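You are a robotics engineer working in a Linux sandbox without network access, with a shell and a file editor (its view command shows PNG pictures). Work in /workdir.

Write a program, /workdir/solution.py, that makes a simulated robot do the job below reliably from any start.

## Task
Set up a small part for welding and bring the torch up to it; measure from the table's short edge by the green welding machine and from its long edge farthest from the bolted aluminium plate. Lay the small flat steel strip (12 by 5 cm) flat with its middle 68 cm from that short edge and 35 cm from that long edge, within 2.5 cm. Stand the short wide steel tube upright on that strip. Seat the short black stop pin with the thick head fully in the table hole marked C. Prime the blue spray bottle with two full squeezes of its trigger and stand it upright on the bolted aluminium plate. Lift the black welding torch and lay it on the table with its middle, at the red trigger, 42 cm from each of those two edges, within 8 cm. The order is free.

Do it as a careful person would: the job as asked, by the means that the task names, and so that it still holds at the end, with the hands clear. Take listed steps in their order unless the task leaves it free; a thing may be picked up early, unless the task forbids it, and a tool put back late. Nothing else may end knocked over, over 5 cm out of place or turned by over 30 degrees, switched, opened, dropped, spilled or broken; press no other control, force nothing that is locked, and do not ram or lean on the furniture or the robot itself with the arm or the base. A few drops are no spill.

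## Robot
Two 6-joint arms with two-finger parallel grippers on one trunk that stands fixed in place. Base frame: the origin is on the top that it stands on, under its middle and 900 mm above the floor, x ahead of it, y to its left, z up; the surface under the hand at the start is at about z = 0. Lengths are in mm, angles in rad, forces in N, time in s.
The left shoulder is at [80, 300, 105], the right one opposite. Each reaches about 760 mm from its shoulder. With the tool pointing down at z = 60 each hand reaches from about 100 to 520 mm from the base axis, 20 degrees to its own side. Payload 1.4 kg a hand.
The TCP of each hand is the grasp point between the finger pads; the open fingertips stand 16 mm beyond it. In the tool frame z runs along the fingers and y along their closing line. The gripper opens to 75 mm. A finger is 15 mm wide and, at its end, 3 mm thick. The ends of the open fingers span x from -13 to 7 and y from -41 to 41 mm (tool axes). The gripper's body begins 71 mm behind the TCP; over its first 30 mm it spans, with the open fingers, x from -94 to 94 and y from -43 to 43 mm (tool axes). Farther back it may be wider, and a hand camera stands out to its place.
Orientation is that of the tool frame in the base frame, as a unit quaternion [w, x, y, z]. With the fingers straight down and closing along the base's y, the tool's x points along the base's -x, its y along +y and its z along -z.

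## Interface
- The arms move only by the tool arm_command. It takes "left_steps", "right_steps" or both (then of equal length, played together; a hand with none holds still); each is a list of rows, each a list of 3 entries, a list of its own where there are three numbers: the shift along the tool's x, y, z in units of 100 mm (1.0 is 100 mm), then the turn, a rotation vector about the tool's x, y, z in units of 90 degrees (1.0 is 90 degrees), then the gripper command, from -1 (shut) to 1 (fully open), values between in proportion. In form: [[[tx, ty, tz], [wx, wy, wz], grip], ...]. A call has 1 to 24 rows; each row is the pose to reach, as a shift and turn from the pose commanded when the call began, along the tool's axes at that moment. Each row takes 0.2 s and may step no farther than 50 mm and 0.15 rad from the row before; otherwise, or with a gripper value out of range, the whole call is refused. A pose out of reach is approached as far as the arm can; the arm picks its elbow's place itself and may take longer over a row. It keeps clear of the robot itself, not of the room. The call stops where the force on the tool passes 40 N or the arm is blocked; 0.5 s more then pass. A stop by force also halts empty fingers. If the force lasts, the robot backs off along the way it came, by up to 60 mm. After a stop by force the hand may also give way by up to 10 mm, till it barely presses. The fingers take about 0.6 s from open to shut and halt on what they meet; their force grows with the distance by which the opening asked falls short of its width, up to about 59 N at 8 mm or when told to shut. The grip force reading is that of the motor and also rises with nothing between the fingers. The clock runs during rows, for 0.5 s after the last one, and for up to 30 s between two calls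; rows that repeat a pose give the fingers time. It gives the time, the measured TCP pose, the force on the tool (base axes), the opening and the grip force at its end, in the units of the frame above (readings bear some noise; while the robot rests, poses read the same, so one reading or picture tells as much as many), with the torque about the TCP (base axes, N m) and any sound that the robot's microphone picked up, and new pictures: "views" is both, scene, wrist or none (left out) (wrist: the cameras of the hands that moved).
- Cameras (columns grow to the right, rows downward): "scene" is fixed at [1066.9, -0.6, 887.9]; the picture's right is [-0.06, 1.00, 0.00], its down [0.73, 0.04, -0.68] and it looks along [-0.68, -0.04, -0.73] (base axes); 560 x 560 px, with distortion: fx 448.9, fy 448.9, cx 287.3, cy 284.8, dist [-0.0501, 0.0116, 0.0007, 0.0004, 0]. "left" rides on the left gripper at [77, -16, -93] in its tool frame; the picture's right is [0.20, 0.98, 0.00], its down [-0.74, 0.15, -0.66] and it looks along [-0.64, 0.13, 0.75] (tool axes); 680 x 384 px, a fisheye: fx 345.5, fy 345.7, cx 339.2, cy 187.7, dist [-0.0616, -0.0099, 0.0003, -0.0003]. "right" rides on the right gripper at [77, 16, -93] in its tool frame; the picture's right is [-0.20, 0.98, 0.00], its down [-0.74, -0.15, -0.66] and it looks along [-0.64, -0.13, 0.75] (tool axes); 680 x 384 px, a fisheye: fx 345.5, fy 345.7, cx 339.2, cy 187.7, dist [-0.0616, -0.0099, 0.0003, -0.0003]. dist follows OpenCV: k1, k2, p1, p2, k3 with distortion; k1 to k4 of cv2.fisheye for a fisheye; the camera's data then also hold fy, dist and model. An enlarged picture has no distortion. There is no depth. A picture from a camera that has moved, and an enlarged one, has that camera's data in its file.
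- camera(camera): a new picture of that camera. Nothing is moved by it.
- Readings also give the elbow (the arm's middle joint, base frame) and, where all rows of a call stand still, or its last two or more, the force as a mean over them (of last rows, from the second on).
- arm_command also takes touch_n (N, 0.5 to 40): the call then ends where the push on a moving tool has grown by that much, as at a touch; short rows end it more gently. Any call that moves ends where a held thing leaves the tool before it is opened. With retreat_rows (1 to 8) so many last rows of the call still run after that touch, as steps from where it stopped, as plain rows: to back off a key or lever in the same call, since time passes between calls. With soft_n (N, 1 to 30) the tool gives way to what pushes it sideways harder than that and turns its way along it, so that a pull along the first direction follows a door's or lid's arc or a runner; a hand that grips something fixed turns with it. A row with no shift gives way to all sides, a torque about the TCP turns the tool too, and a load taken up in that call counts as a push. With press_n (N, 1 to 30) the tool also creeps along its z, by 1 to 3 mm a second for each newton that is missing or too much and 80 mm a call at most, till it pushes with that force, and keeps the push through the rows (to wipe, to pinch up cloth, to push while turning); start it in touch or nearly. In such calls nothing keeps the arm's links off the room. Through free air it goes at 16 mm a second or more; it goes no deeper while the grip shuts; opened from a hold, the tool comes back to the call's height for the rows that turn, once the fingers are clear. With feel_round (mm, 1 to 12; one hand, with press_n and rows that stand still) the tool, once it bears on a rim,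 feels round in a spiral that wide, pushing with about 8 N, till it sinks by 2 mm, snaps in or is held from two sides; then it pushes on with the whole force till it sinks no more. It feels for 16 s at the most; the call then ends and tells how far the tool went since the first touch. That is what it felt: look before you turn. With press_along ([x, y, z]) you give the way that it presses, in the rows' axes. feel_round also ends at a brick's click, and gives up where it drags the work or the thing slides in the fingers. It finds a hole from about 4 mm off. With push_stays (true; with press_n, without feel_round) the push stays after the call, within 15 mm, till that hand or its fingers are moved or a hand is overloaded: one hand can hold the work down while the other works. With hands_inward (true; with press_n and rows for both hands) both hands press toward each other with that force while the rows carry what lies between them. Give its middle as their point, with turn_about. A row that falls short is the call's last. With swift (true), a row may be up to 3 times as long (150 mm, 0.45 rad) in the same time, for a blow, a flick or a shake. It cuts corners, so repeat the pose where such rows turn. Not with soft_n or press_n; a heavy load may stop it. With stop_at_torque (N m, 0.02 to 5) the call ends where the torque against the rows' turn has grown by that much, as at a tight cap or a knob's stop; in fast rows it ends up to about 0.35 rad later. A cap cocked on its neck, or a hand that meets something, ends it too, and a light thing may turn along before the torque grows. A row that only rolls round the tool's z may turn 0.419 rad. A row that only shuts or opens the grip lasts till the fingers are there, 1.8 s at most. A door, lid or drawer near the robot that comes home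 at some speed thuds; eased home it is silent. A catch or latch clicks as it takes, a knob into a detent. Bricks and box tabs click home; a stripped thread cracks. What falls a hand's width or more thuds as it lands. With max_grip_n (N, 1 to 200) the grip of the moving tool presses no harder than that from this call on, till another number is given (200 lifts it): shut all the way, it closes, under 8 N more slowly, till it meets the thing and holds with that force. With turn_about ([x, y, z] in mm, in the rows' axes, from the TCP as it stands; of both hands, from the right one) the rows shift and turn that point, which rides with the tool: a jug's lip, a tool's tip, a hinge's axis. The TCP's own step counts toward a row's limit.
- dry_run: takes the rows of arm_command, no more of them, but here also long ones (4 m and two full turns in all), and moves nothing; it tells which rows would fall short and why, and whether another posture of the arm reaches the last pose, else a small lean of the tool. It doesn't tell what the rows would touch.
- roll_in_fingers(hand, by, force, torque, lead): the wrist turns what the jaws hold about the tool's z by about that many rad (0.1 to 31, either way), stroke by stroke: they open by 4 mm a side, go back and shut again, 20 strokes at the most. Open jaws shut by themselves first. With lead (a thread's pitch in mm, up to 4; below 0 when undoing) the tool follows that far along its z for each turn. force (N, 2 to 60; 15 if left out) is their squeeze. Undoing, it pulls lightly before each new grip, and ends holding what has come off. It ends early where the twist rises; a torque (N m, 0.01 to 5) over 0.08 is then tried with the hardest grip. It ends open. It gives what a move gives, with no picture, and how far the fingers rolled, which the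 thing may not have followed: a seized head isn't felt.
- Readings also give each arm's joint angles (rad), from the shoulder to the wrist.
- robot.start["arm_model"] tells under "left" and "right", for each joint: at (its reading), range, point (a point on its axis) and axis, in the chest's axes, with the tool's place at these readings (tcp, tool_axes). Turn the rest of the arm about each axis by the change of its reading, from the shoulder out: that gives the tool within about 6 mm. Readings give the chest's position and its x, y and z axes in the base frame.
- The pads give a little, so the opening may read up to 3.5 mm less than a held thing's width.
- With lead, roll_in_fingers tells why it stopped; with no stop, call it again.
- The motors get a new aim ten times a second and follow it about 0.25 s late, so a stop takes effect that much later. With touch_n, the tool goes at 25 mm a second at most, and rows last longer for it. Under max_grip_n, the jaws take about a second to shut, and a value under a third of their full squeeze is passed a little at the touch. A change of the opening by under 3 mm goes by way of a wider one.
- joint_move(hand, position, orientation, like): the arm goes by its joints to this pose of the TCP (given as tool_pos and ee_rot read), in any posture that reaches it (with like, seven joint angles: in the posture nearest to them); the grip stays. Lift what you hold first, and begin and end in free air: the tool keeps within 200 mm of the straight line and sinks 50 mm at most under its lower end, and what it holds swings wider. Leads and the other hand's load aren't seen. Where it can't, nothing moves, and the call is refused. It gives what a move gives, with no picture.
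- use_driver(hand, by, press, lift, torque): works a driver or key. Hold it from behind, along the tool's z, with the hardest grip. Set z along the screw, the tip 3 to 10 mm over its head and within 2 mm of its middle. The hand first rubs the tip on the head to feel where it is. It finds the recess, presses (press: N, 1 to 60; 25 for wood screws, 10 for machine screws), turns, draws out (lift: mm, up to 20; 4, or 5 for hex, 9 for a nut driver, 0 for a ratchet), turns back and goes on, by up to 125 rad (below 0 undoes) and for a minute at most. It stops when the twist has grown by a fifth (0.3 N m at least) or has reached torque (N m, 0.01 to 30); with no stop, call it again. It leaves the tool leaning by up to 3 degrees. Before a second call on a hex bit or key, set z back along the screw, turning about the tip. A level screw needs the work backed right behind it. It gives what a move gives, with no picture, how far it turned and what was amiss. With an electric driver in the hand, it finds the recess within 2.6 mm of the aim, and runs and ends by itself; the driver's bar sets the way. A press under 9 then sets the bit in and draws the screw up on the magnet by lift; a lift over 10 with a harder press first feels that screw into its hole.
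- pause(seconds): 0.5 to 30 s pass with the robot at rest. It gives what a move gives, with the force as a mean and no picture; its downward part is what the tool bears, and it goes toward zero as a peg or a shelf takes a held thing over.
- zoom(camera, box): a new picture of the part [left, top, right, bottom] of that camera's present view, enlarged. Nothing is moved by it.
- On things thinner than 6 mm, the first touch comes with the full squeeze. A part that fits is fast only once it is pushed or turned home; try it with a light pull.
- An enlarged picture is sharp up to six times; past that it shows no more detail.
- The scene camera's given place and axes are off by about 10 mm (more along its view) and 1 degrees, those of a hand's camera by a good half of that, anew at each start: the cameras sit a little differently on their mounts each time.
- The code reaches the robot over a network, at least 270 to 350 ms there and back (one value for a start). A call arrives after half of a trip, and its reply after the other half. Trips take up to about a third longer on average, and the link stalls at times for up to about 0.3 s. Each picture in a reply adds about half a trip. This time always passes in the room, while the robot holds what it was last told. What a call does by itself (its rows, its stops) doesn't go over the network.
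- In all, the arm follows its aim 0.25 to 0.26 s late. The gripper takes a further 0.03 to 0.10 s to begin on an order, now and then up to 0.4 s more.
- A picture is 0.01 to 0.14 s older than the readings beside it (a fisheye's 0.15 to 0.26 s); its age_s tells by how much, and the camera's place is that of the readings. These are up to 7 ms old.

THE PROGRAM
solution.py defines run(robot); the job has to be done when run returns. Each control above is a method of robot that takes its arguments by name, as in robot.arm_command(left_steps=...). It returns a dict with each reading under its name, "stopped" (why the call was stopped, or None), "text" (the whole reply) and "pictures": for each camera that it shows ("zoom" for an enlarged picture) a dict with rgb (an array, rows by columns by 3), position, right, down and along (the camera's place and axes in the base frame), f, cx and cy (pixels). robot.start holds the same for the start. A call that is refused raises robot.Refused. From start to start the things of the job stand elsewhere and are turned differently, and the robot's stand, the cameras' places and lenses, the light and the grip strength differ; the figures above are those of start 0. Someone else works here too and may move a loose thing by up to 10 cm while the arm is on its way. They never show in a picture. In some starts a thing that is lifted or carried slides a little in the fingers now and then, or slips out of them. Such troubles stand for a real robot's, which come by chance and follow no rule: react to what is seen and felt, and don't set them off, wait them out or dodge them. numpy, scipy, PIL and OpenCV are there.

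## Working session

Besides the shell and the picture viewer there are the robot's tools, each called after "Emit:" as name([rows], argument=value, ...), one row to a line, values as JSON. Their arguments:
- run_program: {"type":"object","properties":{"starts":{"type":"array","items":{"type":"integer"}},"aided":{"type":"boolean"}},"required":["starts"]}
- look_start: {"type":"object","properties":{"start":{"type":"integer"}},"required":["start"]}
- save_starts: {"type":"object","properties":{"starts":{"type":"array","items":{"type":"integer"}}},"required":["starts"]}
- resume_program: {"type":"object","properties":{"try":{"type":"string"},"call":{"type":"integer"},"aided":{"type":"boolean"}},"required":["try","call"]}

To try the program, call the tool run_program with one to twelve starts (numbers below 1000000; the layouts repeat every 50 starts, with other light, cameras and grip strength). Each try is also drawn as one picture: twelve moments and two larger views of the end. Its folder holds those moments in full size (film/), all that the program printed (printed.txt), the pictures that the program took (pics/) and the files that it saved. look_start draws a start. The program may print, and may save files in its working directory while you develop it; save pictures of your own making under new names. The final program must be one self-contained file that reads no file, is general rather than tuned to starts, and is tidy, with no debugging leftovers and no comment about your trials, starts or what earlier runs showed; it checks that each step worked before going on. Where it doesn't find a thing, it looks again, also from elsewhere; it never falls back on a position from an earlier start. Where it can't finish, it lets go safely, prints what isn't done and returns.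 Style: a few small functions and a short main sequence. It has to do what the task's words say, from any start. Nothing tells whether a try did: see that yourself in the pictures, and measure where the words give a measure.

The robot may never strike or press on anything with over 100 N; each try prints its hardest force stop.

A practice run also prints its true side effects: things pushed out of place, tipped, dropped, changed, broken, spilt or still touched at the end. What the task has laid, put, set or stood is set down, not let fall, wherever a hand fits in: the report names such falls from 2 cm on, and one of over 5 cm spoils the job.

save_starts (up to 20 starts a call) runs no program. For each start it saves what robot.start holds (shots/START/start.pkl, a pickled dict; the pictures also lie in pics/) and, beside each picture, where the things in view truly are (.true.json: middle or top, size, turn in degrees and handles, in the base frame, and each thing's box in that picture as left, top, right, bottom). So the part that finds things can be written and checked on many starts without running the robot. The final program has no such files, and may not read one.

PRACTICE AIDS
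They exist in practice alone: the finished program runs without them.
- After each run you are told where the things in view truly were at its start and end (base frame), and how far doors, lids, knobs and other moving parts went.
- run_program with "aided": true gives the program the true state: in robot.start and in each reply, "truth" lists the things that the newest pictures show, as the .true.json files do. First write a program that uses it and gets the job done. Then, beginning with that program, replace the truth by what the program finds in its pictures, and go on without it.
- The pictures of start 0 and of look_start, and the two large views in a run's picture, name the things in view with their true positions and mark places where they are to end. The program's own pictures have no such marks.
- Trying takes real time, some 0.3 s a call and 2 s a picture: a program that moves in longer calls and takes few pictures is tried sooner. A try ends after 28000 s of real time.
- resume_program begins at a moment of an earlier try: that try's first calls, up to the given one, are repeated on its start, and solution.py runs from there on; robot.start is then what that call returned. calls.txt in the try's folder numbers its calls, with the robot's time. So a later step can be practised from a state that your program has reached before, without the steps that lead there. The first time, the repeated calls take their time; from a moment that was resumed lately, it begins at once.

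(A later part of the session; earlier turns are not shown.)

View /workdir/viz/a.png

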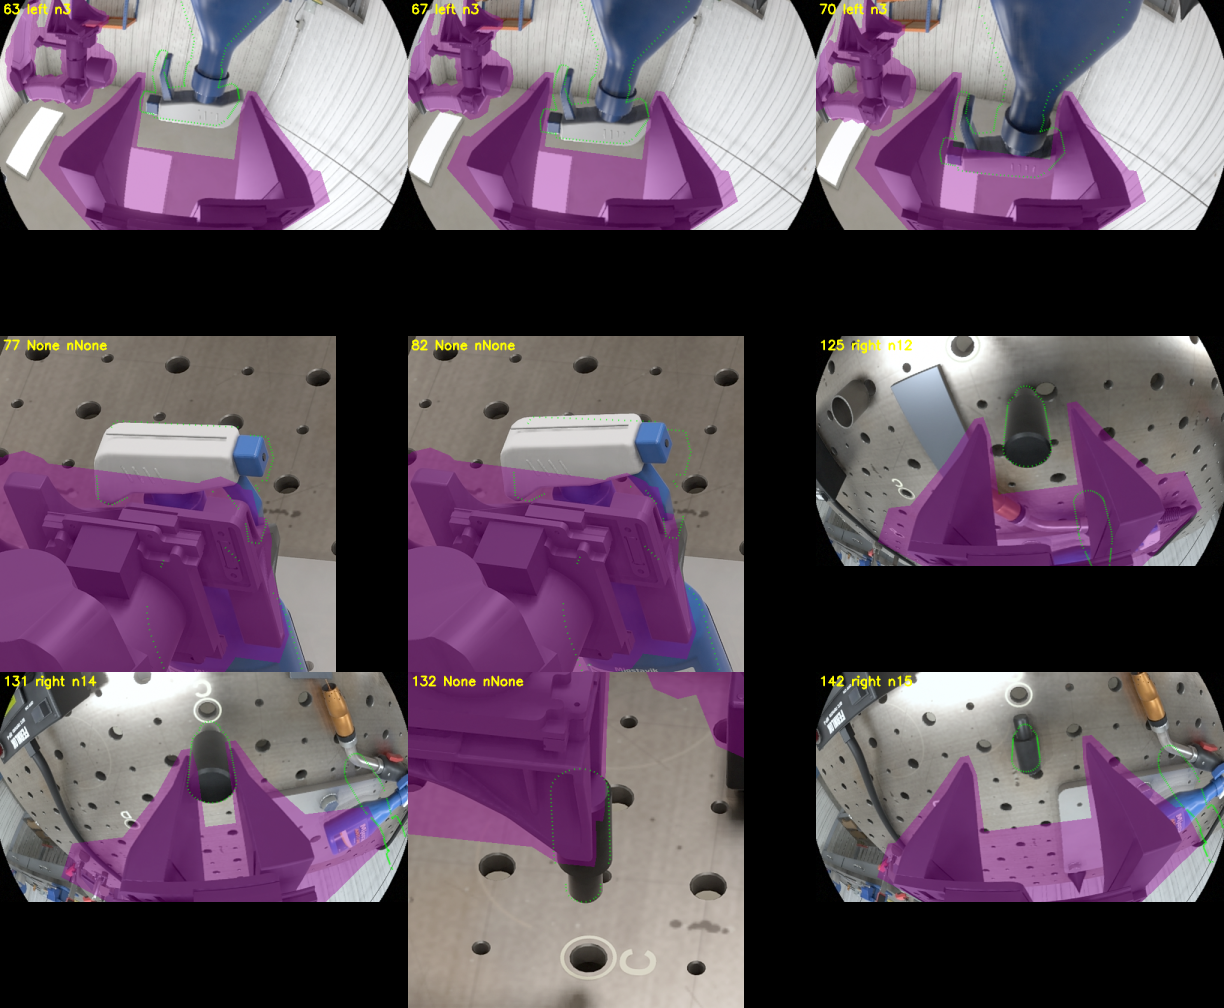

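```bash
cd /workdir; ls; wc -l src/*; cat build.sh
```

```text
__pycache__
build.sh
dv.py
ed.py
mont.py
off.py
pics
runs
shots
solution.py
src
start0
t_a.py
t_cover.py
t_det.py
t_dry.py
t_finger.py
t_grip.py
t_grips.py
t_log.py
t_meas.py
t_model.py
t_mount.py
t_over.py
t_reach.py
t_reg.py
viz
  161 src/a_geom.py
  103 src/b_grid.py
   97 src/c_kin.py
  123 src/d_things.py
  177 src/e_see.py
  128 src/f_hand.py
   36 src/g_cell.py
  113 src/h_plan.py
    6 src/i_find.py
   82 src/j_handle.py
   29 src/k_steps.py
   73 src/x_debug.py
   39 src/x_exp.py
   42 src/y_exp.py
   16 src/z_dry.py
 1225 total
#!/bin/bash
# ./build.sh [extra dev part ...] -> solution.py
cd /workdir; cat src/[a-w]_*.py "$@" > solution.py; python3 -m py_compile solution.py
```

```bash
cd /workdir; cat src/a_geom.py src/b_grid.py src/c_kin.py
```

```text
"""Set up a small part for welding on a fixture table and bring the torch up to it.

The grid of holes in the table is the common ruler: every picture is registered on it, which
gives the true place of the camera, and so of the fingers and of the things in view.
Lengths are in mm, angles in rad; a pose is a 4 x 4 matrix in the base frame.
"""
from collections import namedtuple
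from copy import copy
from itertools import product

import cv2
import numpy as np
from numpy.linalg import inv
from scipy import ndimage
from scipy.optimize import least_squares
from scipy.spatial import ConvexHull
from scipy.spatial.transform import Rotation

PITCH, BIG_HOLE, SMALL_HOLE = 50.8, 8.0, 4.0


# ---------------------------------------------------------------- geometry

def turn(vector):
    vector = np.asarray(vector, float)
    return Rotation.from_rotvec(vector.reshape(-1, 3)).as_matrix().reshape(vector.shape + (3,))


def turn_of(matrix):
    return Rotation.from_matrix(matrix.reshape(-1, 3, 3)).as_rotvec().reshape(matrix.shape[:-1])


def pose(place=(0, 0, 0), axes=np.eye(3)):
    result = np.zeros(np.broadcast_shapes(np.shape(place)[:-1], np.shape(axes)[:-2]) + (4, 4))
    result[..., :3, :3], result[..., :3, 3], result[..., 3, 3] = axes, place, 1
    return result


def upright(x, y, z=0.0, yaw=0.0):
    return pose((x, y, z), turn((0, 0, yaw)))


def yaw_of(frame):
    return np.arctan2(frame[1, 0], frame[0, 0])


def carry(frame, points):
    """Points of a frame, or of many frames, in the frame outside it."""
    points = np.asarray(points, float)
    origin = frame[..., :3, 3]
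    return points @ frame[..., :3, :3].swapaxes(-1, -2) + (origin[..., None, :] if points.ndim > 1 else origin)


def nudged(frame, change):
    """The frame shifted by change[:3] and turned on the spot by change[3:], in outer axes."""
    change = np.asarray(change, float)
    return pose(frame[..., :3, 3] + change[..., :3], turn(change[..., 3:]) @ frame[..., :3, :3])


def raised(frame, height):
    return pose((0, 0, height)) @ frame


def backed(tool, distance):
    return tool @ pose((0, 0, -distance))


def gap(start, end):
    """The change that nudges start into end."""
    spin = end[..., :3, :3] @ start[..., :3, :3].swapaxes(-1, -2)
    return np.concatenate([end[..., :3, 3] - start[..., :3, 3], turn_of(spin)], -1)


def between(start, end, shares):
    """Poses at these shares of the straight way from start to end."""
    return nudged(start, np.asarray(shares, float)[:, None] * gap(start, end))


def length(vectors):
    return np.linalg.norm(vectors, axis=-1)


def unit(vectors):
    return vectors / (length(vectors)[..., None] + 1e-12)


def at_height(points, z):
    points = np.asarray(points, float)
    return np.concatenate([points[..., :2], np.full(points.shape[:-1] + (1,), float(z))], -1)


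def circle(radius, count=24):
    angles = np.arange(count) * 2 * np.pi / count
    return radius * np.c_[np.cos(angles), np.sin(angles)]


def sample(image, pixels):
    """Bilinear samples of an image; NaN outside it."""
    flat = np.nan_to_num(pixels, nan=-9).astype(np.float32).reshape(-1, 2)
    rows = np.pad(flat, ((0, 1024 - len(flat) % 1024), (0, 0))).reshape(-1, 1024, 2)
    values = cv2.remap(image, rows, None, cv2.INTER_LINEAR, borderValue=(np.nan,) * 4)
    return values.reshape(-1, *image.shape[2:])[:len(flat)].reshape(pixels.shape[:-1] + image.shape[2:])


# ---------------------------------------------------------------- pictures

class View:
    """A picture with its lens and the pose of its camera."""

    def __init__(self, picture):
        self.log = np.log(cv2.GaussianBlur(picture["rgb"].astype(np.float32), (0, 0), 0.7) + 12)
        self.table_colour = np.median(self.log.reshape(-1, 3), 0)
        axes = np.c_[picture["right"], picture["down"], picture["along"]]
        self.told = pose(picture["position"], Rotation.from_matrix(axes).as_matrix())
        self.pose, self.doubt = self.told, None
        self.focus = np.array([picture["f"], picture.get("fy", picture["f"])])
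        self.centre = np.array([picture["cx"], picture["cy"]])
        self.model, self.dist = picture.get("model"), picture.get("dist")

    def to_pixels(self, local):
        """Pixels of points that are given in the camera's axes."""
        x, y, z = np.moveaxis(local, -1, 0)
        k = self.dist
        if self.model == "fisheye":
            side = np.hypot(x, y) + 1e-9
            angle = np.arctan2(side, z)
            scale = angle * np.polyval([k[3], k[2], k[1], k[0], 1], angle ** 2) / side
            scale = np.where(angle < 1.1, scale, np.nan)
            return np.stack([x * scale, y * scale], -1) * self.focus + self.centre
        z = np.where(z > 0.5 * np.hypot(x, y), z, np.nan)
        a, b = x / z, y / z
        if self.model:
            r = a * a + b * b
            scale = np.polyval([k[4], k[1], k[0], 1], r)
            a, b = (a * scale + 2 * k[2] * a * b + k[3] * (r + 2 * a * a),
                    b * scale + 2 * k[3] * a * b + k[2] * (r + 2 * b * b))
        return np.stack([a, b], -1) * self.focus + self.centre

    def local(self, points):
        return (np.asarray(points, float) - self.pose[:3, 3]) @ self.pose[:3, :3]

    def project(self, points):
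        return self.to_pixels(self.local(points))

    def top_view(self, image, low, high, step=1.0, z=0.0):
        """The image laid on the plane at height z (indexed by x, then y), and the points of its cells."""
        xs, ys = np.arange(low[0], high[0], step), np.arange(low[1], high[1], step)
        points = at_height(np.stack(np.meshgrid(xs, ys, indexing="ij"), -1), z)
        return sample(image, self.project(points)), points

    def without(self, bodies):
        """The view with the parts left out that these convex bodies (sets of points) cover."""
        mask = np.zeros(self.log.shape[:2], np.uint8)
        for points in bodies:
            pixels = self.project(points)
            pixels = pixels[np.isfinite(pixels).all(1)]
            if len(pixels) > 2:
                cv2.fillConvexPoly(mask, cv2.convexHull(pixels.round().astype(np.int32)), 1)
        rest = copy(self)
        rest.log = np.where(mask[..., None] > 0, np.float32("nan"), self.log)
        return rest


# ---------------------------------------------------------------- the grid of holes

def rim_response(flat, radius):
    """How well a dark disc of this radius (in cells) fits at each cell of a top view."""
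    along_x, along_y = (np.nan_to_num(g) for g in np.gradient(flat))
    weight = 1 / (np.hypot(along_x, along_y) + 0.06)
    reach = np.arange(-int(radius) - 3, int(radius) + 4)
    x, y = np.meshgrid(reach, reach, indexing="ij")
    distance = np.hypot(x, y) + 1e-6
    ring = np.exp(-0.5 * ((distance - radius) / 0.8) ** 2)
    ring /= ring.sum() * distance
    return (cv2.filter2D(along_x * weight, -1, (ring * x).astype(np.float32))
            + cv2.filter2D(along_y * weight, -1, (ring * y).astype(np.float32)))


def peaks_of(response, least, apart):
    """Cells (with fractions) of the local maxima."""
    peaks = (response == ndimage.maximum_filter(response, apart)) & (response > least)
    i, j = np.array(np.nonzero(peaks[1:-1, 1:-1])) + 1
    sides = (response[i - 1, j], response[i + 1, j]), (response[i, j - 1], response[i, j + 1])
    shifts = [0.5 * (a - b) / np.minimum(a + b - 2 * response[i, j], -1e-6) for a, b in sides]
    return np.c_[i + shifts[0], j + shifts[1]]


def find_holes(view):
    """Middles of the holes in view, by the view's present pose, and which of them are big."""
    eye, ahead = view.pose[:3, 3], view.pose[:3, 2]
    half = np.clip(2.4 * eye[2], 350, 800)
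    low = eye[:2] + ahead[:2] * eye[2] / max(-ahead[2], 0.6) - half
    flat, _ = view.top_view(view.log.mean(2), low, low + 2 * half)
    holes, big = [], []
    for radius in (BIG_HOLE, SMALL_HOLE):
        cells = peaks_of(rim_response(flat, radius), 0.2, 21)
        core, middle, rim, around = (sample(flat, (cells[:, None] + circle(r))[..., ::-1]) for r in (2, 6, 9, radius + 7))
        level = np.median(around, 1)
        depth = level - np.minimum(core.mean(1), middle.mean(1))
        alone = (depth > 0.12) & (level - around.min(1) < 0.55 * depth) & (level - rim.mean(1) < 0.55 * depth)
        wide = level - middle.mean(1) > 0.55 * depth
        near = np.linalg.norm(cells + low - eye[:2], axis=1) < 3.5 * eye[2]
        holes += list(cells[alone & near & (wide == (radius == BIG_HOLE))] + low)
        big += [radius == BIG_HOLE] * (len(holes) - len(big))
    return at_height(np.reshape(holes, (-1, 2)), 0), np.array(big, bool)


def on_table(eye, rays):
    return eye[:2] - rays[..., :2] * eye[2] / np.minimum(rays[..., 2:], -1e-3)


def grid_locks(view, holes, yaws, count=6):
    """Camera poses, near the present one, that put these holes on a square grid through the origin."""
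    eye = view.pose[:3, 3]
    reach = np.linalg.norm(holes - eye, axis=1)
    rays = holes[np.argsort(reach)[:70]] - eye
    tilts = np.radians(np.linspace(-1, 1, 15) * (8 if eye[2] < 600 else 3.5))
    turns = turn(np.array(list(product(tilts, tilts, yaws))))
    rays = rays @ turns.transpose(0, 2, 1)
    rises = np.array([-18, -12, -6, 0, 6, 12, 18])
    waves = [on_table(eye + (0, 0, rise), rays).astype(np.float32) * np.float32(2 * np.pi / PITCH) for rise in rises]
    sums = np.array([np.cos(wave).sum(1) + 1j * np.sin(wave).sum(1) for wave in waves])
    order = np.argsort(-np.abs(sums).sum(2), axis=None)[:count]
    return [pose(eye + (*(-np.angle(sums[r, t]) * PITCH / (2 * np.pi)), rises[r]), turns[t] @ view.pose[:3, :3])
            for r, t in zip(*np.unravel_index(order, sums.shape[:2]))]


def fit_to_holes(start, rays, slack):
    """Refine a camera pose on rays to holes (camera axes); gives it, the holes' nodes, which fit, and its covariance."""
    rays = rays / np.linalg.norm(rays, axis=1, keepdims=True)
    hits = on_table(start[:3, 3], rays @ start[:3, :3].T)
    nodes = at_height(np.round(hits / PITCH) * PITCH, 0)
    near = np.linalg.norm(hits - nodes[:, :2], axis=1) < slack

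    def misses(change):
        frame = nudged(start, change)
        to_nodes = nodes - frame[:3, 3]
        distance = np.linalg.norm(to_nodes, axis=1, keepdims=True)
        return (to_nodes / distance - rays @ frame[:3, :3].T) / (0.0015 + 0.25 / distance)

    fit = least_squares(lambda change: np.r_[misses(change)[near].ravel(), change[:3] / 30, change[3:] / 0.15],
                        np.zeros(6), loss="soft_l1" if slack > 5 else "cauchy", x_scale=[1, 1, 1, 0.004, 0.004, 0.004])
    return nudged(start, fit.x), nodes, length(misses(fit.x)) < 1.5, inv(fit.jac.T @ fit.jac)


def register(view, most_yaw=7.5, most_shift=36):
    """Correct the view's pose on a grid with a big hole at the origin; gives the holes matched, none if it fails."""
    guess, yaws = view.pose, np.radians(np.arange(-most_yaw, most_yaw + 0.1, 1.5))
    holes, big = find_holes(view)
    if len(holes) < 8:
        return holes[:0]
    rays = view.local(holes)
    fits = [fit_to_holes(fit_to_holes(lock, rays, 12)[0], rays, 5) for lock in grid_locks(view, holes, yaws)]
    view.pose = max(fits, key=lambda fit: fit[2].sum())[0]
    holes, big = find_holes(view)
    rays = view.local(holes)
    found, nodes, fitting, view.doubt = fit_to_holes(fit_to_holes(view.pose, rays, 5)[0], rays, 3)
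    odd = np.mean(np.r_[(np.round(nodes.sum(1) / PITCH) % 2 == big)[fitting], 0.5]) > 0.5
    shifts = [PITCH * np.array([i, j, 0]) for i, j in product(range(-2, 3), repeat=2) if (i + j) % 2 == odd]
    shift = min(shifts, key=lambda s: np.linalg.norm(found[:3, 3] + s - guess[:3, 3]))
    found[:3, 3] += shift
    good = fitting.sum() >= max(9, 0.4 * len(holes)) and length(gap(guess, found)[:3]) < most_shift
    view.pose = found if good else guess
    return nodes[fitting] + shift if good else holes[:0]


# ---------------------------------------------------------------- the robot's build

FOOT = np.array([60, 300, 0])
LINKS = np.array([(20, 0, 105), (0, 0, 264), (-60, 0, 245), (0, 0, 74), (0, 0, 0), (43.5, 0, 166.5)])
JOINT_AXES = np.eye(3)[[2, 1, 1, 1, 0, 2]]
JOINT_LOW = np.array([-2.5, -1.53, 0.04, -1.535, -1.535, -2.055])
JOINT_HIGH = np.array([2.5, 2.05, 3.05, 1.535, 1.535, 2.055])
WIDE_OPEN, FINGERTIP = 75.0, 16.0
# One finger as its camera sees it, with y counted outward from the pad.
FINGER_OUTLINE = np.array([(7, 18, -40), (7, 11.5, -25), (7, 6.3, -10), (7, 4.8, 0), (7, 3.3, 8), (7, 2.2, 13.5),
                           (4.5, 2.6, 16), (-3.5, 0.5, 16), (-8, 0, 8), (-15, 0, 0), (-22.1, 0, -10), (-30.2, 0, -22)])
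# Slices of one finger: z, the x of its slanted edge, its thickness.
FINGER_SLICES = [(14.5, -6, 3), (8, -12, 3.6), (0, -19, 5), (-10, -28, 7), (-22, -40, 12), (-36, -58, 18), (-52, -97, 27)]


def links(joints):
    """Poses of the arm's links from its foot out, for one or many sets of joint angles; the last is the tool's."""
    spins = turn(JOINT_AXES * np.asarray(joints)[..., None])
    frames = pose((spins @ LINKS[..., None])[..., 0], spins)
    for k in range(1, 6):
        frames[..., k, :, :] = frames[..., k - 1, :, :] @ frames[..., k, :, :]
    return frames


def joints_for(tool):
    """Joint angles that reach a tool pose (given from the arm's foot) with the elbow up."""
    x, y, z = np.moveaxis(carry(tool, -LINKS[5]), -1, 0)
    swing = np.arctan2(y, x)
    axes = turn(-swing[..., None] * JOINT_AXES[0]) @ tool[..., :3, :3]
    pitch = np.arctan2(axes[..., 0, 2], axes[..., 2, 2]) % (2 * np.pi)
    bend = -np.arcsin(np.clip(axes[..., 1, 2], -1, 1))
    roll = np.arctan2(axes[..., 1, 0], axes[..., 1, 1])
    out = np.hypot(x, y) - LINKS[0, 0] - LINKS[3, 2] * np.sin(pitch)
    up = z - LINKS[0, 2] - LINKS[3, 2] * np.cos(pitch)
    upper, fore = length(LINKS[1:3])
    cosine = np.clip((out ** 2 + up ** 2 - upper ** 2 - fore ** 2) / (2 * upper * fore), -1, 1)
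    fold = np.arccos(cosine)
    shoulder = np.arctan2(out, up) - np.arctan2(fore * np.sin(fold), upper + fore * cosine)
    elbow = fold - np.arctan2(LINKS[2, 0], LINKS[2, 2])
    return np.stack([swing, shoulder, elbow, pitch - shoulder - elbow, bend, roll], -1)


def joint_room(joints):
    """How far the joints are from their ends, and the elbow from being stretched."""
    return np.minimum(np.minimum(joints - JOINT_LOW, JOINT_HIGH - joints).min(-1), joints[..., 2] - 0.5)


def gravity_torques(frames, load):
    """Rough torques (N m) about the joints that bear the weight of the hand and of its load (kg)."""
    tool = frames[..., 5, :, :]
    torques = np.zeros(frames.shape[:-2])
    for mass, place in ((1.0, carry(tool, (-43, 0, -110))), (load, tool[..., :3, 3])):
        for k in range(1, 5):
            moment = np.cross(place - frames[..., k - 1, :3, 3], (0, 0, -0.00981)) * mass
            torques[..., k] += (moment * (frames[..., k, :3, :3] @ JOINT_AXES[k])).sum(-1)
    return torques


def tools_at(places, headings, leans):
    """Tool poses of all these kinds: fingers down and closing across the heading, then leaned to point along it."""
    return np.array([pose(place, turn((0, 0, heading)) @ turn((0, np.pi - lean, 0)))
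                     for place, heading, lean in product(places, headings, leans)])


def fingers(opening, margin):
    """The ends and the roots of the two fingers and their rail, as convex sets of points in the tool frame."""
    rings = np.array([[(x, opening / 2 + y, z + margin) for x in (edge - margin, 7 + margin) for y in (-margin, thick + margin)]
                      for z, edge, thick in FINGER_SLICES])
    pieces = [rings[:5].reshape(-1, 3), rings[4:].reshape(-1, 3)]
    return pieces + [piece * (1, -1, 1) for piece in pieces] + [np.array(list(product((-99, 9), range(-70, 71, 20), (-70, -50))))]


def hand_balls(side, opening):
    """Balls (x, y, z, radius) in the tool frame that fill the fingers, the gripper and its camera."""
    balls = [(78, -16 * side, -94, 22), (45, -10 * side, -104, 14), (15, -5 * side, -112, 14)]
    balls += [(-43.5, 0, z, 33) for z in (-105, -135, -165)] + [(-84, 0, -95, 18)]
    balls += [(x, y, -74, 15) for x in (-82, -57, -31, -6) for y in (-33, -11, 11, 33)]
    for (z, edge, thick), sign in product(FINGER_SLICES, (-1, 1)):
        xs = np.linspace(edge + thick / 2, 7 - thick / 2, 2 + int((7 - edge - thick) / max(thick, 8)))
        balls += [(x, sign * (opening + thick) / 2, z, thick / 2) for x in xs]
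    return np.array(balls, float)


def arm_balls(frames):
    """Balls that fill the wrist and the forearm, for one or many postures."""
    wrist = carry(frames[..., 3, :, :], [(-70, 0, 0), (-45, 0, 25), (0, 0, -74)])
    forearm = carry(frames[..., 2, :, :], [(0, 0, -60), (0, 0, -120), (0, 0, -180)])
    return np.concatenate([wrist, forearm], -2), np.array([40, 34, 44, 34, 34, 34])


def to_segment(points, start, end):
    along = (end - start)[..., None, :]
    points = points - start[..., None, :]
    share = np.clip((points * along).sum(-1) / (along ** 2).sum(-1), 0, 1)
    return length(points - share[..., None] * along)
```

```bash
cd /workdir; cat src/d_things.py src/e_see.py
```

```text
# ---------------------------------------------------------------- the things

# Weights on log R, G, B that make a thing stand out from the table.
DARK, BLUE, STEEL, RED, ORANGE, PALE = np.array(
    [(-0.33, -0.33, -0.33), (-1, 0.2, 0.8), (-1.6, -0.3, 1.6), (1, -1, 0), (1, 0, -1), (0, 0, 0)], np.float32)


def lathe(*rings, power=2.0):
    """Points of a body of rings, each (z, radius) or (z, half length, half width)."""
    ring = circle(1, 28)
    ring = np.sign(ring) * np.abs(ring) ** (2 / power)
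    return np.concatenate([at_height(ring * radii, z) for z, *radii in rings])


def slab(profile, width):
    """Points of a prism across y with this (x, z) profile."""
    return np.array([(x, y, z) for x, z in profile for y in (-width / 2, width / 2)], float)


def block(x0, x1, width, z0, z1):
    return slab(product((x0, x1), (z0, z1)), width)


def laid(points, z, x=0.0, y=0.0, yaw=0.0):
    """Points of a body along z, laid along x at this height."""
    return carry(upright(x, y, z, yaw) @ pose(axes=turn((0, np.pi / 2, 0))), points)


# Tool poses on a thing, its width there, the opening to come with, a penalty, and a turn that shutting takes out.
Grip = namedtuple("Grip", "tools width opening cost skew", defaults=[np.eye(4)])
ALL_ROUND, ALONG, ACROSS = np.arange(24) * np.pi / 12, (0, np.pi), (np.pi / 2, -np.pi / 2)


class Thing:
    """A body of convex parts, each with its colour cue; the ways to grip it; and where it is believed to be."""

    def __init__(self, name, parts, probes=(), grips=(), period=2 * np.pi, mass=0.0, lying=(), extras=()):
        self.name, self.parts, self.probes, self.grips = name, parts, probes, grips
        self.period, self.mass, self.rests = period, mass, [np.eye(4), *lying]
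        self.solids = [points for points, _ in parts] + list(extras)
        self.points = np.concatenate(self.solids)
        self.faces = [np.unique(ConvexHull(points).equations.round(4), axis=0) for points in self.solids]
        self.middle = (self.points.min(0) + self.points.max(0)) / 2
        self.radius = length(self.points - self.middle).max()
        self.skin = skin_of(self.solids)
        self.pose = None

    def distance(self, points, frame=None):
        """Distance of points from the body; a lower bound where it is large."""
        local = carry(inv(self.pose if frame is None else frame), points.reshape(-1, 3))
        result = length(local - np.clip(local, self.points.min(0), self.points.max(0)))
        near = result < 70
        result[near] = np.min([(local[near] @ f[:, :3].T + f[:, 3]).max(1) for f in self.faces], 0)
        return result.reshape(points.shape[:-1])

    def place(self):
        return carry(self.pose, self.middle)

    def stands(self):
        return self.pose[2, 2] > 0.9

    def bodies(self):
        return [carry(self.pose, points) for points in self.solids]


def skin_of(parts, apart=18):
    """Points spread evenly over the hulls of these sets of points."""
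    shares = np.array([(a, b, 8 - a - b) for a in range(9) for b in range(9 - a)]) / 8
    points = np.concatenate([(shares @ part[ConvexHull(part).simplices]).reshape(-1, 3) for part in parts])
    points = points[np.argsort(-length(points - points.mean(0)))]
    return points[np.unique(np.floor(points / apart), axis=0, return_index=True)[1]]


def make_things():
    on_side = turn((0, np.pi / 2, 0))
    steep, slanted = (0, 0.2, -0.2), (0.5, 0.8, 1.0, -0.5, -0.8, -1.0)
    strip = Thing(
        "strip", [(block(-60, 60, 50, 0, 6), STEEL)],
        [(STEEL, list(product((-50, -25, 0, 25, 50), (-16, 0, 16), (5,))))],
        [Grip(tools_at([(x, 0, 17)], ALONG, [0]), 50, opening, abs(x) / 4 + (70 - opening) / 2)
         for x in (0, -22, 22) for opening in (70, 61)], np.pi, 0.28)
    tube = Thing(
        "tube", [(lathe((0, 19), (30, 19)), PALE)], [(DARK, lathe((10, 12), (25, 12))[::5])],
        [Grip(tools_at([(0, 0, 23)], ALL_ROUND, steep), 38, 64, 0),
         Grip(tools_at([(0, 0, 23)], ALL_ROUND, slanted), 38, 56, 8)], 0, 0.07, [pose((-15, 0, 19), on_side)])
    pin = Thing(
        "pin", [(lathe((21, 11.5), (22, 12.3), (62.5, 12.3), (64, 11)), DARK), (lathe((0, 6.5), (1.5, 7.6), (21, 7.6)), DARK)],
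        [(DARK, np.r_[lathe((30, 7), (55, 7))[::7], [(0, 0, 10), (0, 0, 20), (0, 0, 40)]])],
        [Grip(tools_at([(0, 0, 52)], ALL_ROUND, [0]), 24.6, 56, 0),
         Grip(backed(tools_at([(0, 0, 45)], ALL_ROUND, steep + slanted), 7), 24.6, 48, 8)],
        0, 0.19, [pose((-40, 0, 12.3), on_side)])
    bottle = Thing("bottle", [
        (lathe((0, 38, 23), (5, 41, 26), (72, 41, 26), (88, 38.5, 24.5), (100, 33, 21.5), power=2.3), BLUE),
        (lathe((100, 33, 21.5), (120, 22, 16.5), (135, 15, 14), power=2.2), BLUE),
        (lathe((135, 13.7), (194, 13.3)), BLUE),
        (lathe((164, 16.3), (183, 16.3)), BLUE),
        (slab([(-32, 211), (-25, 221), (42, 224.5), (44, 205), (10, 194), (-16, 192.5)], 23), PALE),
        (slab([(-38, 185), (-32, 211), (-16, 192.5), (-32, 182)], 23), PALE),
        (block(44, 58, 16, 208, 223), BLUE),
        (slab([(31, 201), (40, 203), (47, 176), (40, 178)], 14), BLUE),
        (slab([(47, 176), (40, 178), (38, 157), (44, 157)], 14), BLUE)],
        [(BLUE, [(x, 0, 85) for x in (-32, -16, 0, 16, 32)] + [(0, 0, z) for z in (10, 110, 130, 150, 175)]
          + [(-32, 0, 10), (32, 0, 10), (51, 0, 215), (42, 0, 165), (41, 0, 185)])],
        [Grip(tools_at([(-3, 0, 208)], ALONG, (0.75, 0.9, 1.05, 1.2, 1.35)), 23, 75, 30 * skew ** 2, upright(0, 0, 0, skew))
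         for skew in np.arange(-5, 6) * 0.14]
        + [Grip(backed(tools_at([(0, 0, 144)], np.add.outer(ACROSS, (-0.2, 0, 0.2)).ravel(), (1.38, 1.5)), 4), 27, 48, 2)],
        mass=0.5, lying=[pose((-70, 0, 26), on_side @ turn((0, 0, s * np.pi / 2))) for s in (-1, 1)])
    torch = Thing("torch", [
        (laid(lathe((-52, 17), (0, 16.5), (62, 14), (94, 13)), 17), DARK),
        (laid(lathe((-110, 12), (-52, 14.5)), 17), DARK),
        (np.array([(x, y, z) for x, y in ((34, -17), (34, -27), (84, -22), (84, -12)) for z in (11, 23)], float), RED),
        (laid(lathe((0, 12), (45, 12), (68, 8)), 17, 198, -31, -0.8), ORANGE)],
        [(DARK, [(x, 0, 20) for x in range(-90, 91, 30)]), (RED, [(45, -22, 20), (70, -19, 20)]),
         (ORANGE, [(212, -46, 20), (230, -64, 20)])],
        [Grip(tools_at([(8, 0, 20)], [np.pi], [0]), 33, 70, 0), Grip(tools_at([(-10, 0, 20)], ALONG, [0]), 33, 70, 6)],
        mass=0.6, extras=[laid(lathe((94, 8), (175, 8)), 17)])
    pendant = Thing("pendant", [(block(-66, 66, 155, 0, 60), DARK)],
                    [(DARK, list(product((-55, 0, 55), (-65, 0, 65), (10, 50))))], period=np.pi,
                    extras=[block(-66, 66, 155, 60, 88)])
    plate = Thing("plate", [(block(-135, 135, 260, 0, 13), PALE)], period=np.pi / 2)
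    return {thing.name: thing for thing in (strip, tube, pin, bottle, torch, pendant, plate)}


# ---------------------------------------------------------------- finding things in pictures

def seen_from(eye, points):
    """A flat projection that suits these points, and the indices of their outline in it."""
    ahead = unit(points.mean(0) - eye)
    across = unit(np.cross(ahead, (0.31, 0.57, 0.76)))
    basis = np.c_[across, np.cross(ahead, across)]

    def flatten(others):
        return 100 * (others - eye) @ basis / np.maximum((others - eye) @ ahead, 1)[:, None]

    return flatten, ConvexHull(flatten(points)).vertices


def outline(view, thing, frame):
    """Points on the thing's outline (its own axes), the way the outline runs there, and their colour cues."""
    eye = carry(inv(frame), view.pose[:3, 3])
    hulls = [seen_from(eye, points) for points, _ in thing.parts]
    found = []
    for k, ((points, cue), (_, order)) in enumerate(zip(thing.parts, hulls)):
        sides = np.roll(points[order], -1, 0) - points[order]
        ends = np.cumsum(length(sides))
        marks = np.arange(1.0, ends[-1], np.clip(ends[-1] / 70, 2, 5))
        side = np.searchsorted(ends, marks)
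        spots = points[order][side] + sides[side] - unit(sides[side]) * (ends[side] - marks)[:, None]
        shown = np.ones(len(spots), bool)
        for (others, _), (flatten, corners) in list(zip(thing.parts, hulls))[:k] + list(zip(thing.parts, hulls))[k + 1:]:
            polygon = flatten(others[corners]).astype(np.float32)
            shown &= np.array([cv2.pointPolygonTest(polygon, spot, True) < -0.3 for spot in flatten(spots).tolist()])
        found.append(np.c_[spots, unit(sides[side]), np.tile(cue, (len(spots), 1))][shown])
    return np.split(np.concatenate(found), 3, axis=1)


def edge_normals(view, points, ways):
    """Pixels of outline points and the outward normals there."""
    pixels = view.project(points)
    along = unit(view.project(points + 0.1 * ways) - pixels)
    return pixels, np.c_[along[:, 1], -along[:, 0]]


def nearest_edges(image, pixels, normals, cues, reach):
    """For each outline pixel: how far out the best edge lies, and its strength (NaN where it is hidden)."""
    steps = np.linspace(-reach, reach, 2 * int(2 * reach) + 1)
    spots = pixels[:, None] + normals[:, None] * steps[:, None]
    slopes = sample(image, spots - normals[:, None]) - sample(image, spots + normals[:, None])
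    strength = np.where(cues.any(1)[:, None], (slopes * cues[:, None]).sum(2), length(slopes) * 0.58)
    weighted = np.nan_to_num(strength) * np.exp(-0.5 * (steps / reach) ** 2)
    best = np.clip(weighted.argmax(1), 1, len(steps) - 2)
    rows = np.arange(len(best))
    before, peak, after = (np.nan_to_num(strength[rows, best + k]) for k in (-1, 0, 1))
    fraction = np.clip(0.5 * (before - after) / np.minimum(before + after - 2 * peak, -1e-6), -1, 1)
    return steps[best] + fraction * (steps[1] - steps[0]), np.where(np.isnan(strength).any(1), np.nan, peak)


def trace(view, thing, frame, reach):
    """The outline's points with the edges found within reach (mm) of them: pixels, normals, weights, offsets (mm)."""
    points, ways, cues = outline(view, thing, frame)
    pixels, normals = edge_normals(view, carry(frame, points), ways @ frame[:3, :3].T)
    scale = view.focus[0] / np.median(length(view.local(carry(frame, points))))
    offsets, strengths = nearest_edges(view.log, pixels, normals, cues, max(reach * scale, 2))
    shown = np.isfinite(strengths)
    weights = np.clip((strengths[shown] - 0.03) / 0.12, 0, 1)
    return points[shown], (pixels + normals * offsets[:, None])[shown], normals[shown], weights, offsets[shown] / scale


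def fit_outline(thing, frame, views, free=None, reaches=(8, 5, 3, 2)):
    """Move the frame, on the table or along the free directions, until the thing's outline lies on edges in the views."""
    if free is None:
        free = np.eye(6)[[0, 1, 5] if thing.period or frame[2, 2] < 0.9 else [0, 1]]
    start, amounts = frame, np.zeros(len(free))
    spread = np.where(free[:, :3].any(1), 15, 0.15)
    for reach in reaches:
        traces = [trace(view, thing, frame, reach) for view in views]

        def misses(trial):
            moved = nudged(start, trial * spread @ free)
            return np.concatenate([np.nan_to_num(((view.project(carry(moved, points)) - edges) * normals).sum(1)) * weights
                                   for view, (points, edges, normals, weights, _) in zip(views, traces)] + [trial])

        amounts = least_squares(misses, amounts, loss="cauchy", f_scale=reach / 2, max_nfev=12).x
        frame = nudged(start, amounts * spread @ free)
    return frame


def support(thing, frame, views):
    """The share of the thing's visible outline that lies on an edge of its colour."""
    traces = [trace(view, thing, frame, 3) for view in views]
    hits = np.concatenate([weights * np.exp(-0.5 * (offsets / 1.3) ** 2) for *_, weights, offsets in traces])
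    return hits.sum() / (len(hits) + 8)


def likely_places(thing, views, low, high, rests, count, step=4.0):
    """Poses within a rectangle of the table at which the thing's colours show in the views."""
    border = int((thing.radius + 70) / step)
    layers = {}

    def shifted(view, cue, point):
        key = id(view), tuple(cue), round(point[2] / 5)
        if key not in layers:
            image = np.clip(view.log @ cue - view.table_colour @ cue, -0.2, 1.0)
            layers[key] = view.top_view(image, low - border * step, high + border * step, step, 5 * key[2])[0]
        i, j = np.clip(np.round(point[:2] / step).astype(int), 1 - border, border - 1)
        return layers[key][border + i:i - border, border + j:j - border]

    found = []
    for rest in rests:
        period = thing.period if rest[2, 2] > 0.9 else 2 * np.pi
        for yaw in np.arange(0, max(period, 0.1), np.pi / 18 if thing.radius > 50 else np.pi / 9):
            frame = upright(0, 0, 0, yaw) @ rest
            score = np.mean([probe_score(shifted, views, cue, carry(frame, points)) for cue, points in thing.probes], 0)
            for cell in peaks_of(score, 0.05, 7):
                found.append((score[tuple(cell.round().astype(int))], upright(*(low + cell * step)) @ frame))
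    chosen = []
    for _, frame in sorted(found, key=lambda entry: -entry[0]):
        if len(chosen) < count and all(differs(thing, frame, other) > 14 for other in chosen):
            chosen.append(frame)
    return chosen


def probe_score(shifted, views, cue, points):
    """Map of how much more the colour cue shows at these points than round about them."""
    spread = (points[:, :2] @ circle(1, 12).T).argmax(0)
    around = at_height(points[spread, :2] + circle(20, 12), 0)
    inside = np.array([[shifted(view, cue, point) for point in points] for view in views])
    outside = np.array([[shifted(view, cue, point) for point in around] for view in views])
    level = np.sort(np.nan_to_num(outside, nan=0.1), 1)[:, 7:8]
    return np.nansum(inside - level, (0, 1)) / np.maximum(np.isfinite(inside).sum((0, 1)), 0.7 * inside[..., 0, 0].size)


def differs(thing, one, other):
    """How far (mm) the thing's surface lies apart in two poses."""
    return thing.distance(carry(one, thing.points), other).max()


def search(thing, views, low, high, rests, count=5):
    """The best-supported pose of the thing within a rectangle, and its support."""
    best = None, 0.0
    for guess in likely_places(thing, views, np.asarray(low, float), np.asarray(high, float), rests, count):
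        frame = fit_outline(thing, guess, views)
        best = max(best, (frame, support(thing, frame, views)), key=lambda entry: entry[1])
    return best


def finger_outline(opening):
    """Points along the outlines of both fingers, and the way that the outline runs there."""
    sides = np.diff(FINGER_OUTLINE, axis=0)
    points = (FINGER_OUTLINE[:-1, None] + sides[:, None] * np.linspace(0.1, 0.9, 4)[:, None]).reshape(-1, 3)
    points, ways = points + (0, opening / 2, 0), unit(np.repeat(sides, 4, 0))
    return np.r_[points, points * (1, -1, 1)], np.r_[-ways, ways * (1, -1, 1)]


def fit_mount(views, told):
    """The camera's true pose on the hand, from the outlines of the open fingers in its pictures."""
    lens = copy(views[0])
    image = np.mean([view.log for view in views], 0)
    points, ways = finger_outline(WIDE_OPEN - 0.9)
    lens.pose = told
    _, normals = edge_normals(lens, points, ways)
    shifts = np.array(list(product(np.arange(-24, 24.1, 1.5), repeat=3)))
    pixels = lens.project(points[::3] - shifts[:, None])
    grey = image.mean(2)
    contrast = sample(grey, pixels + 3 * normals[::3]) - sample(grey, pixels - 3 * normals[::3])
    change = np.r_[shifts[np.clip(np.nan_to_num(contrast), -0.3, 0.4).sum(1).argmax()], 0, 0, 0]
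    spread = np.array([7, 7, 7, 0.006, 0.006, 0.006])
    for reach in (5, 3, 2, 2):
        lens.pose = nudged(told, change)
        pixels, normals = edge_normals(lens, points, ways)
        offsets, strengths = nearest_edges(image, pixels, normals, np.tile(DARK, (len(points), 1)), reach)

        def misses(trial):
            lens.pose = nudged(told, trial)
            return np.r_[(((lens.project(points) - pixels) * normals).sum(1) - offsets) * (strengths > 0.06), trial / spread]

        change = least_squares(misses, change, loss="soft_l1", x_scale=spread).x
    return nudged(told, change)
```

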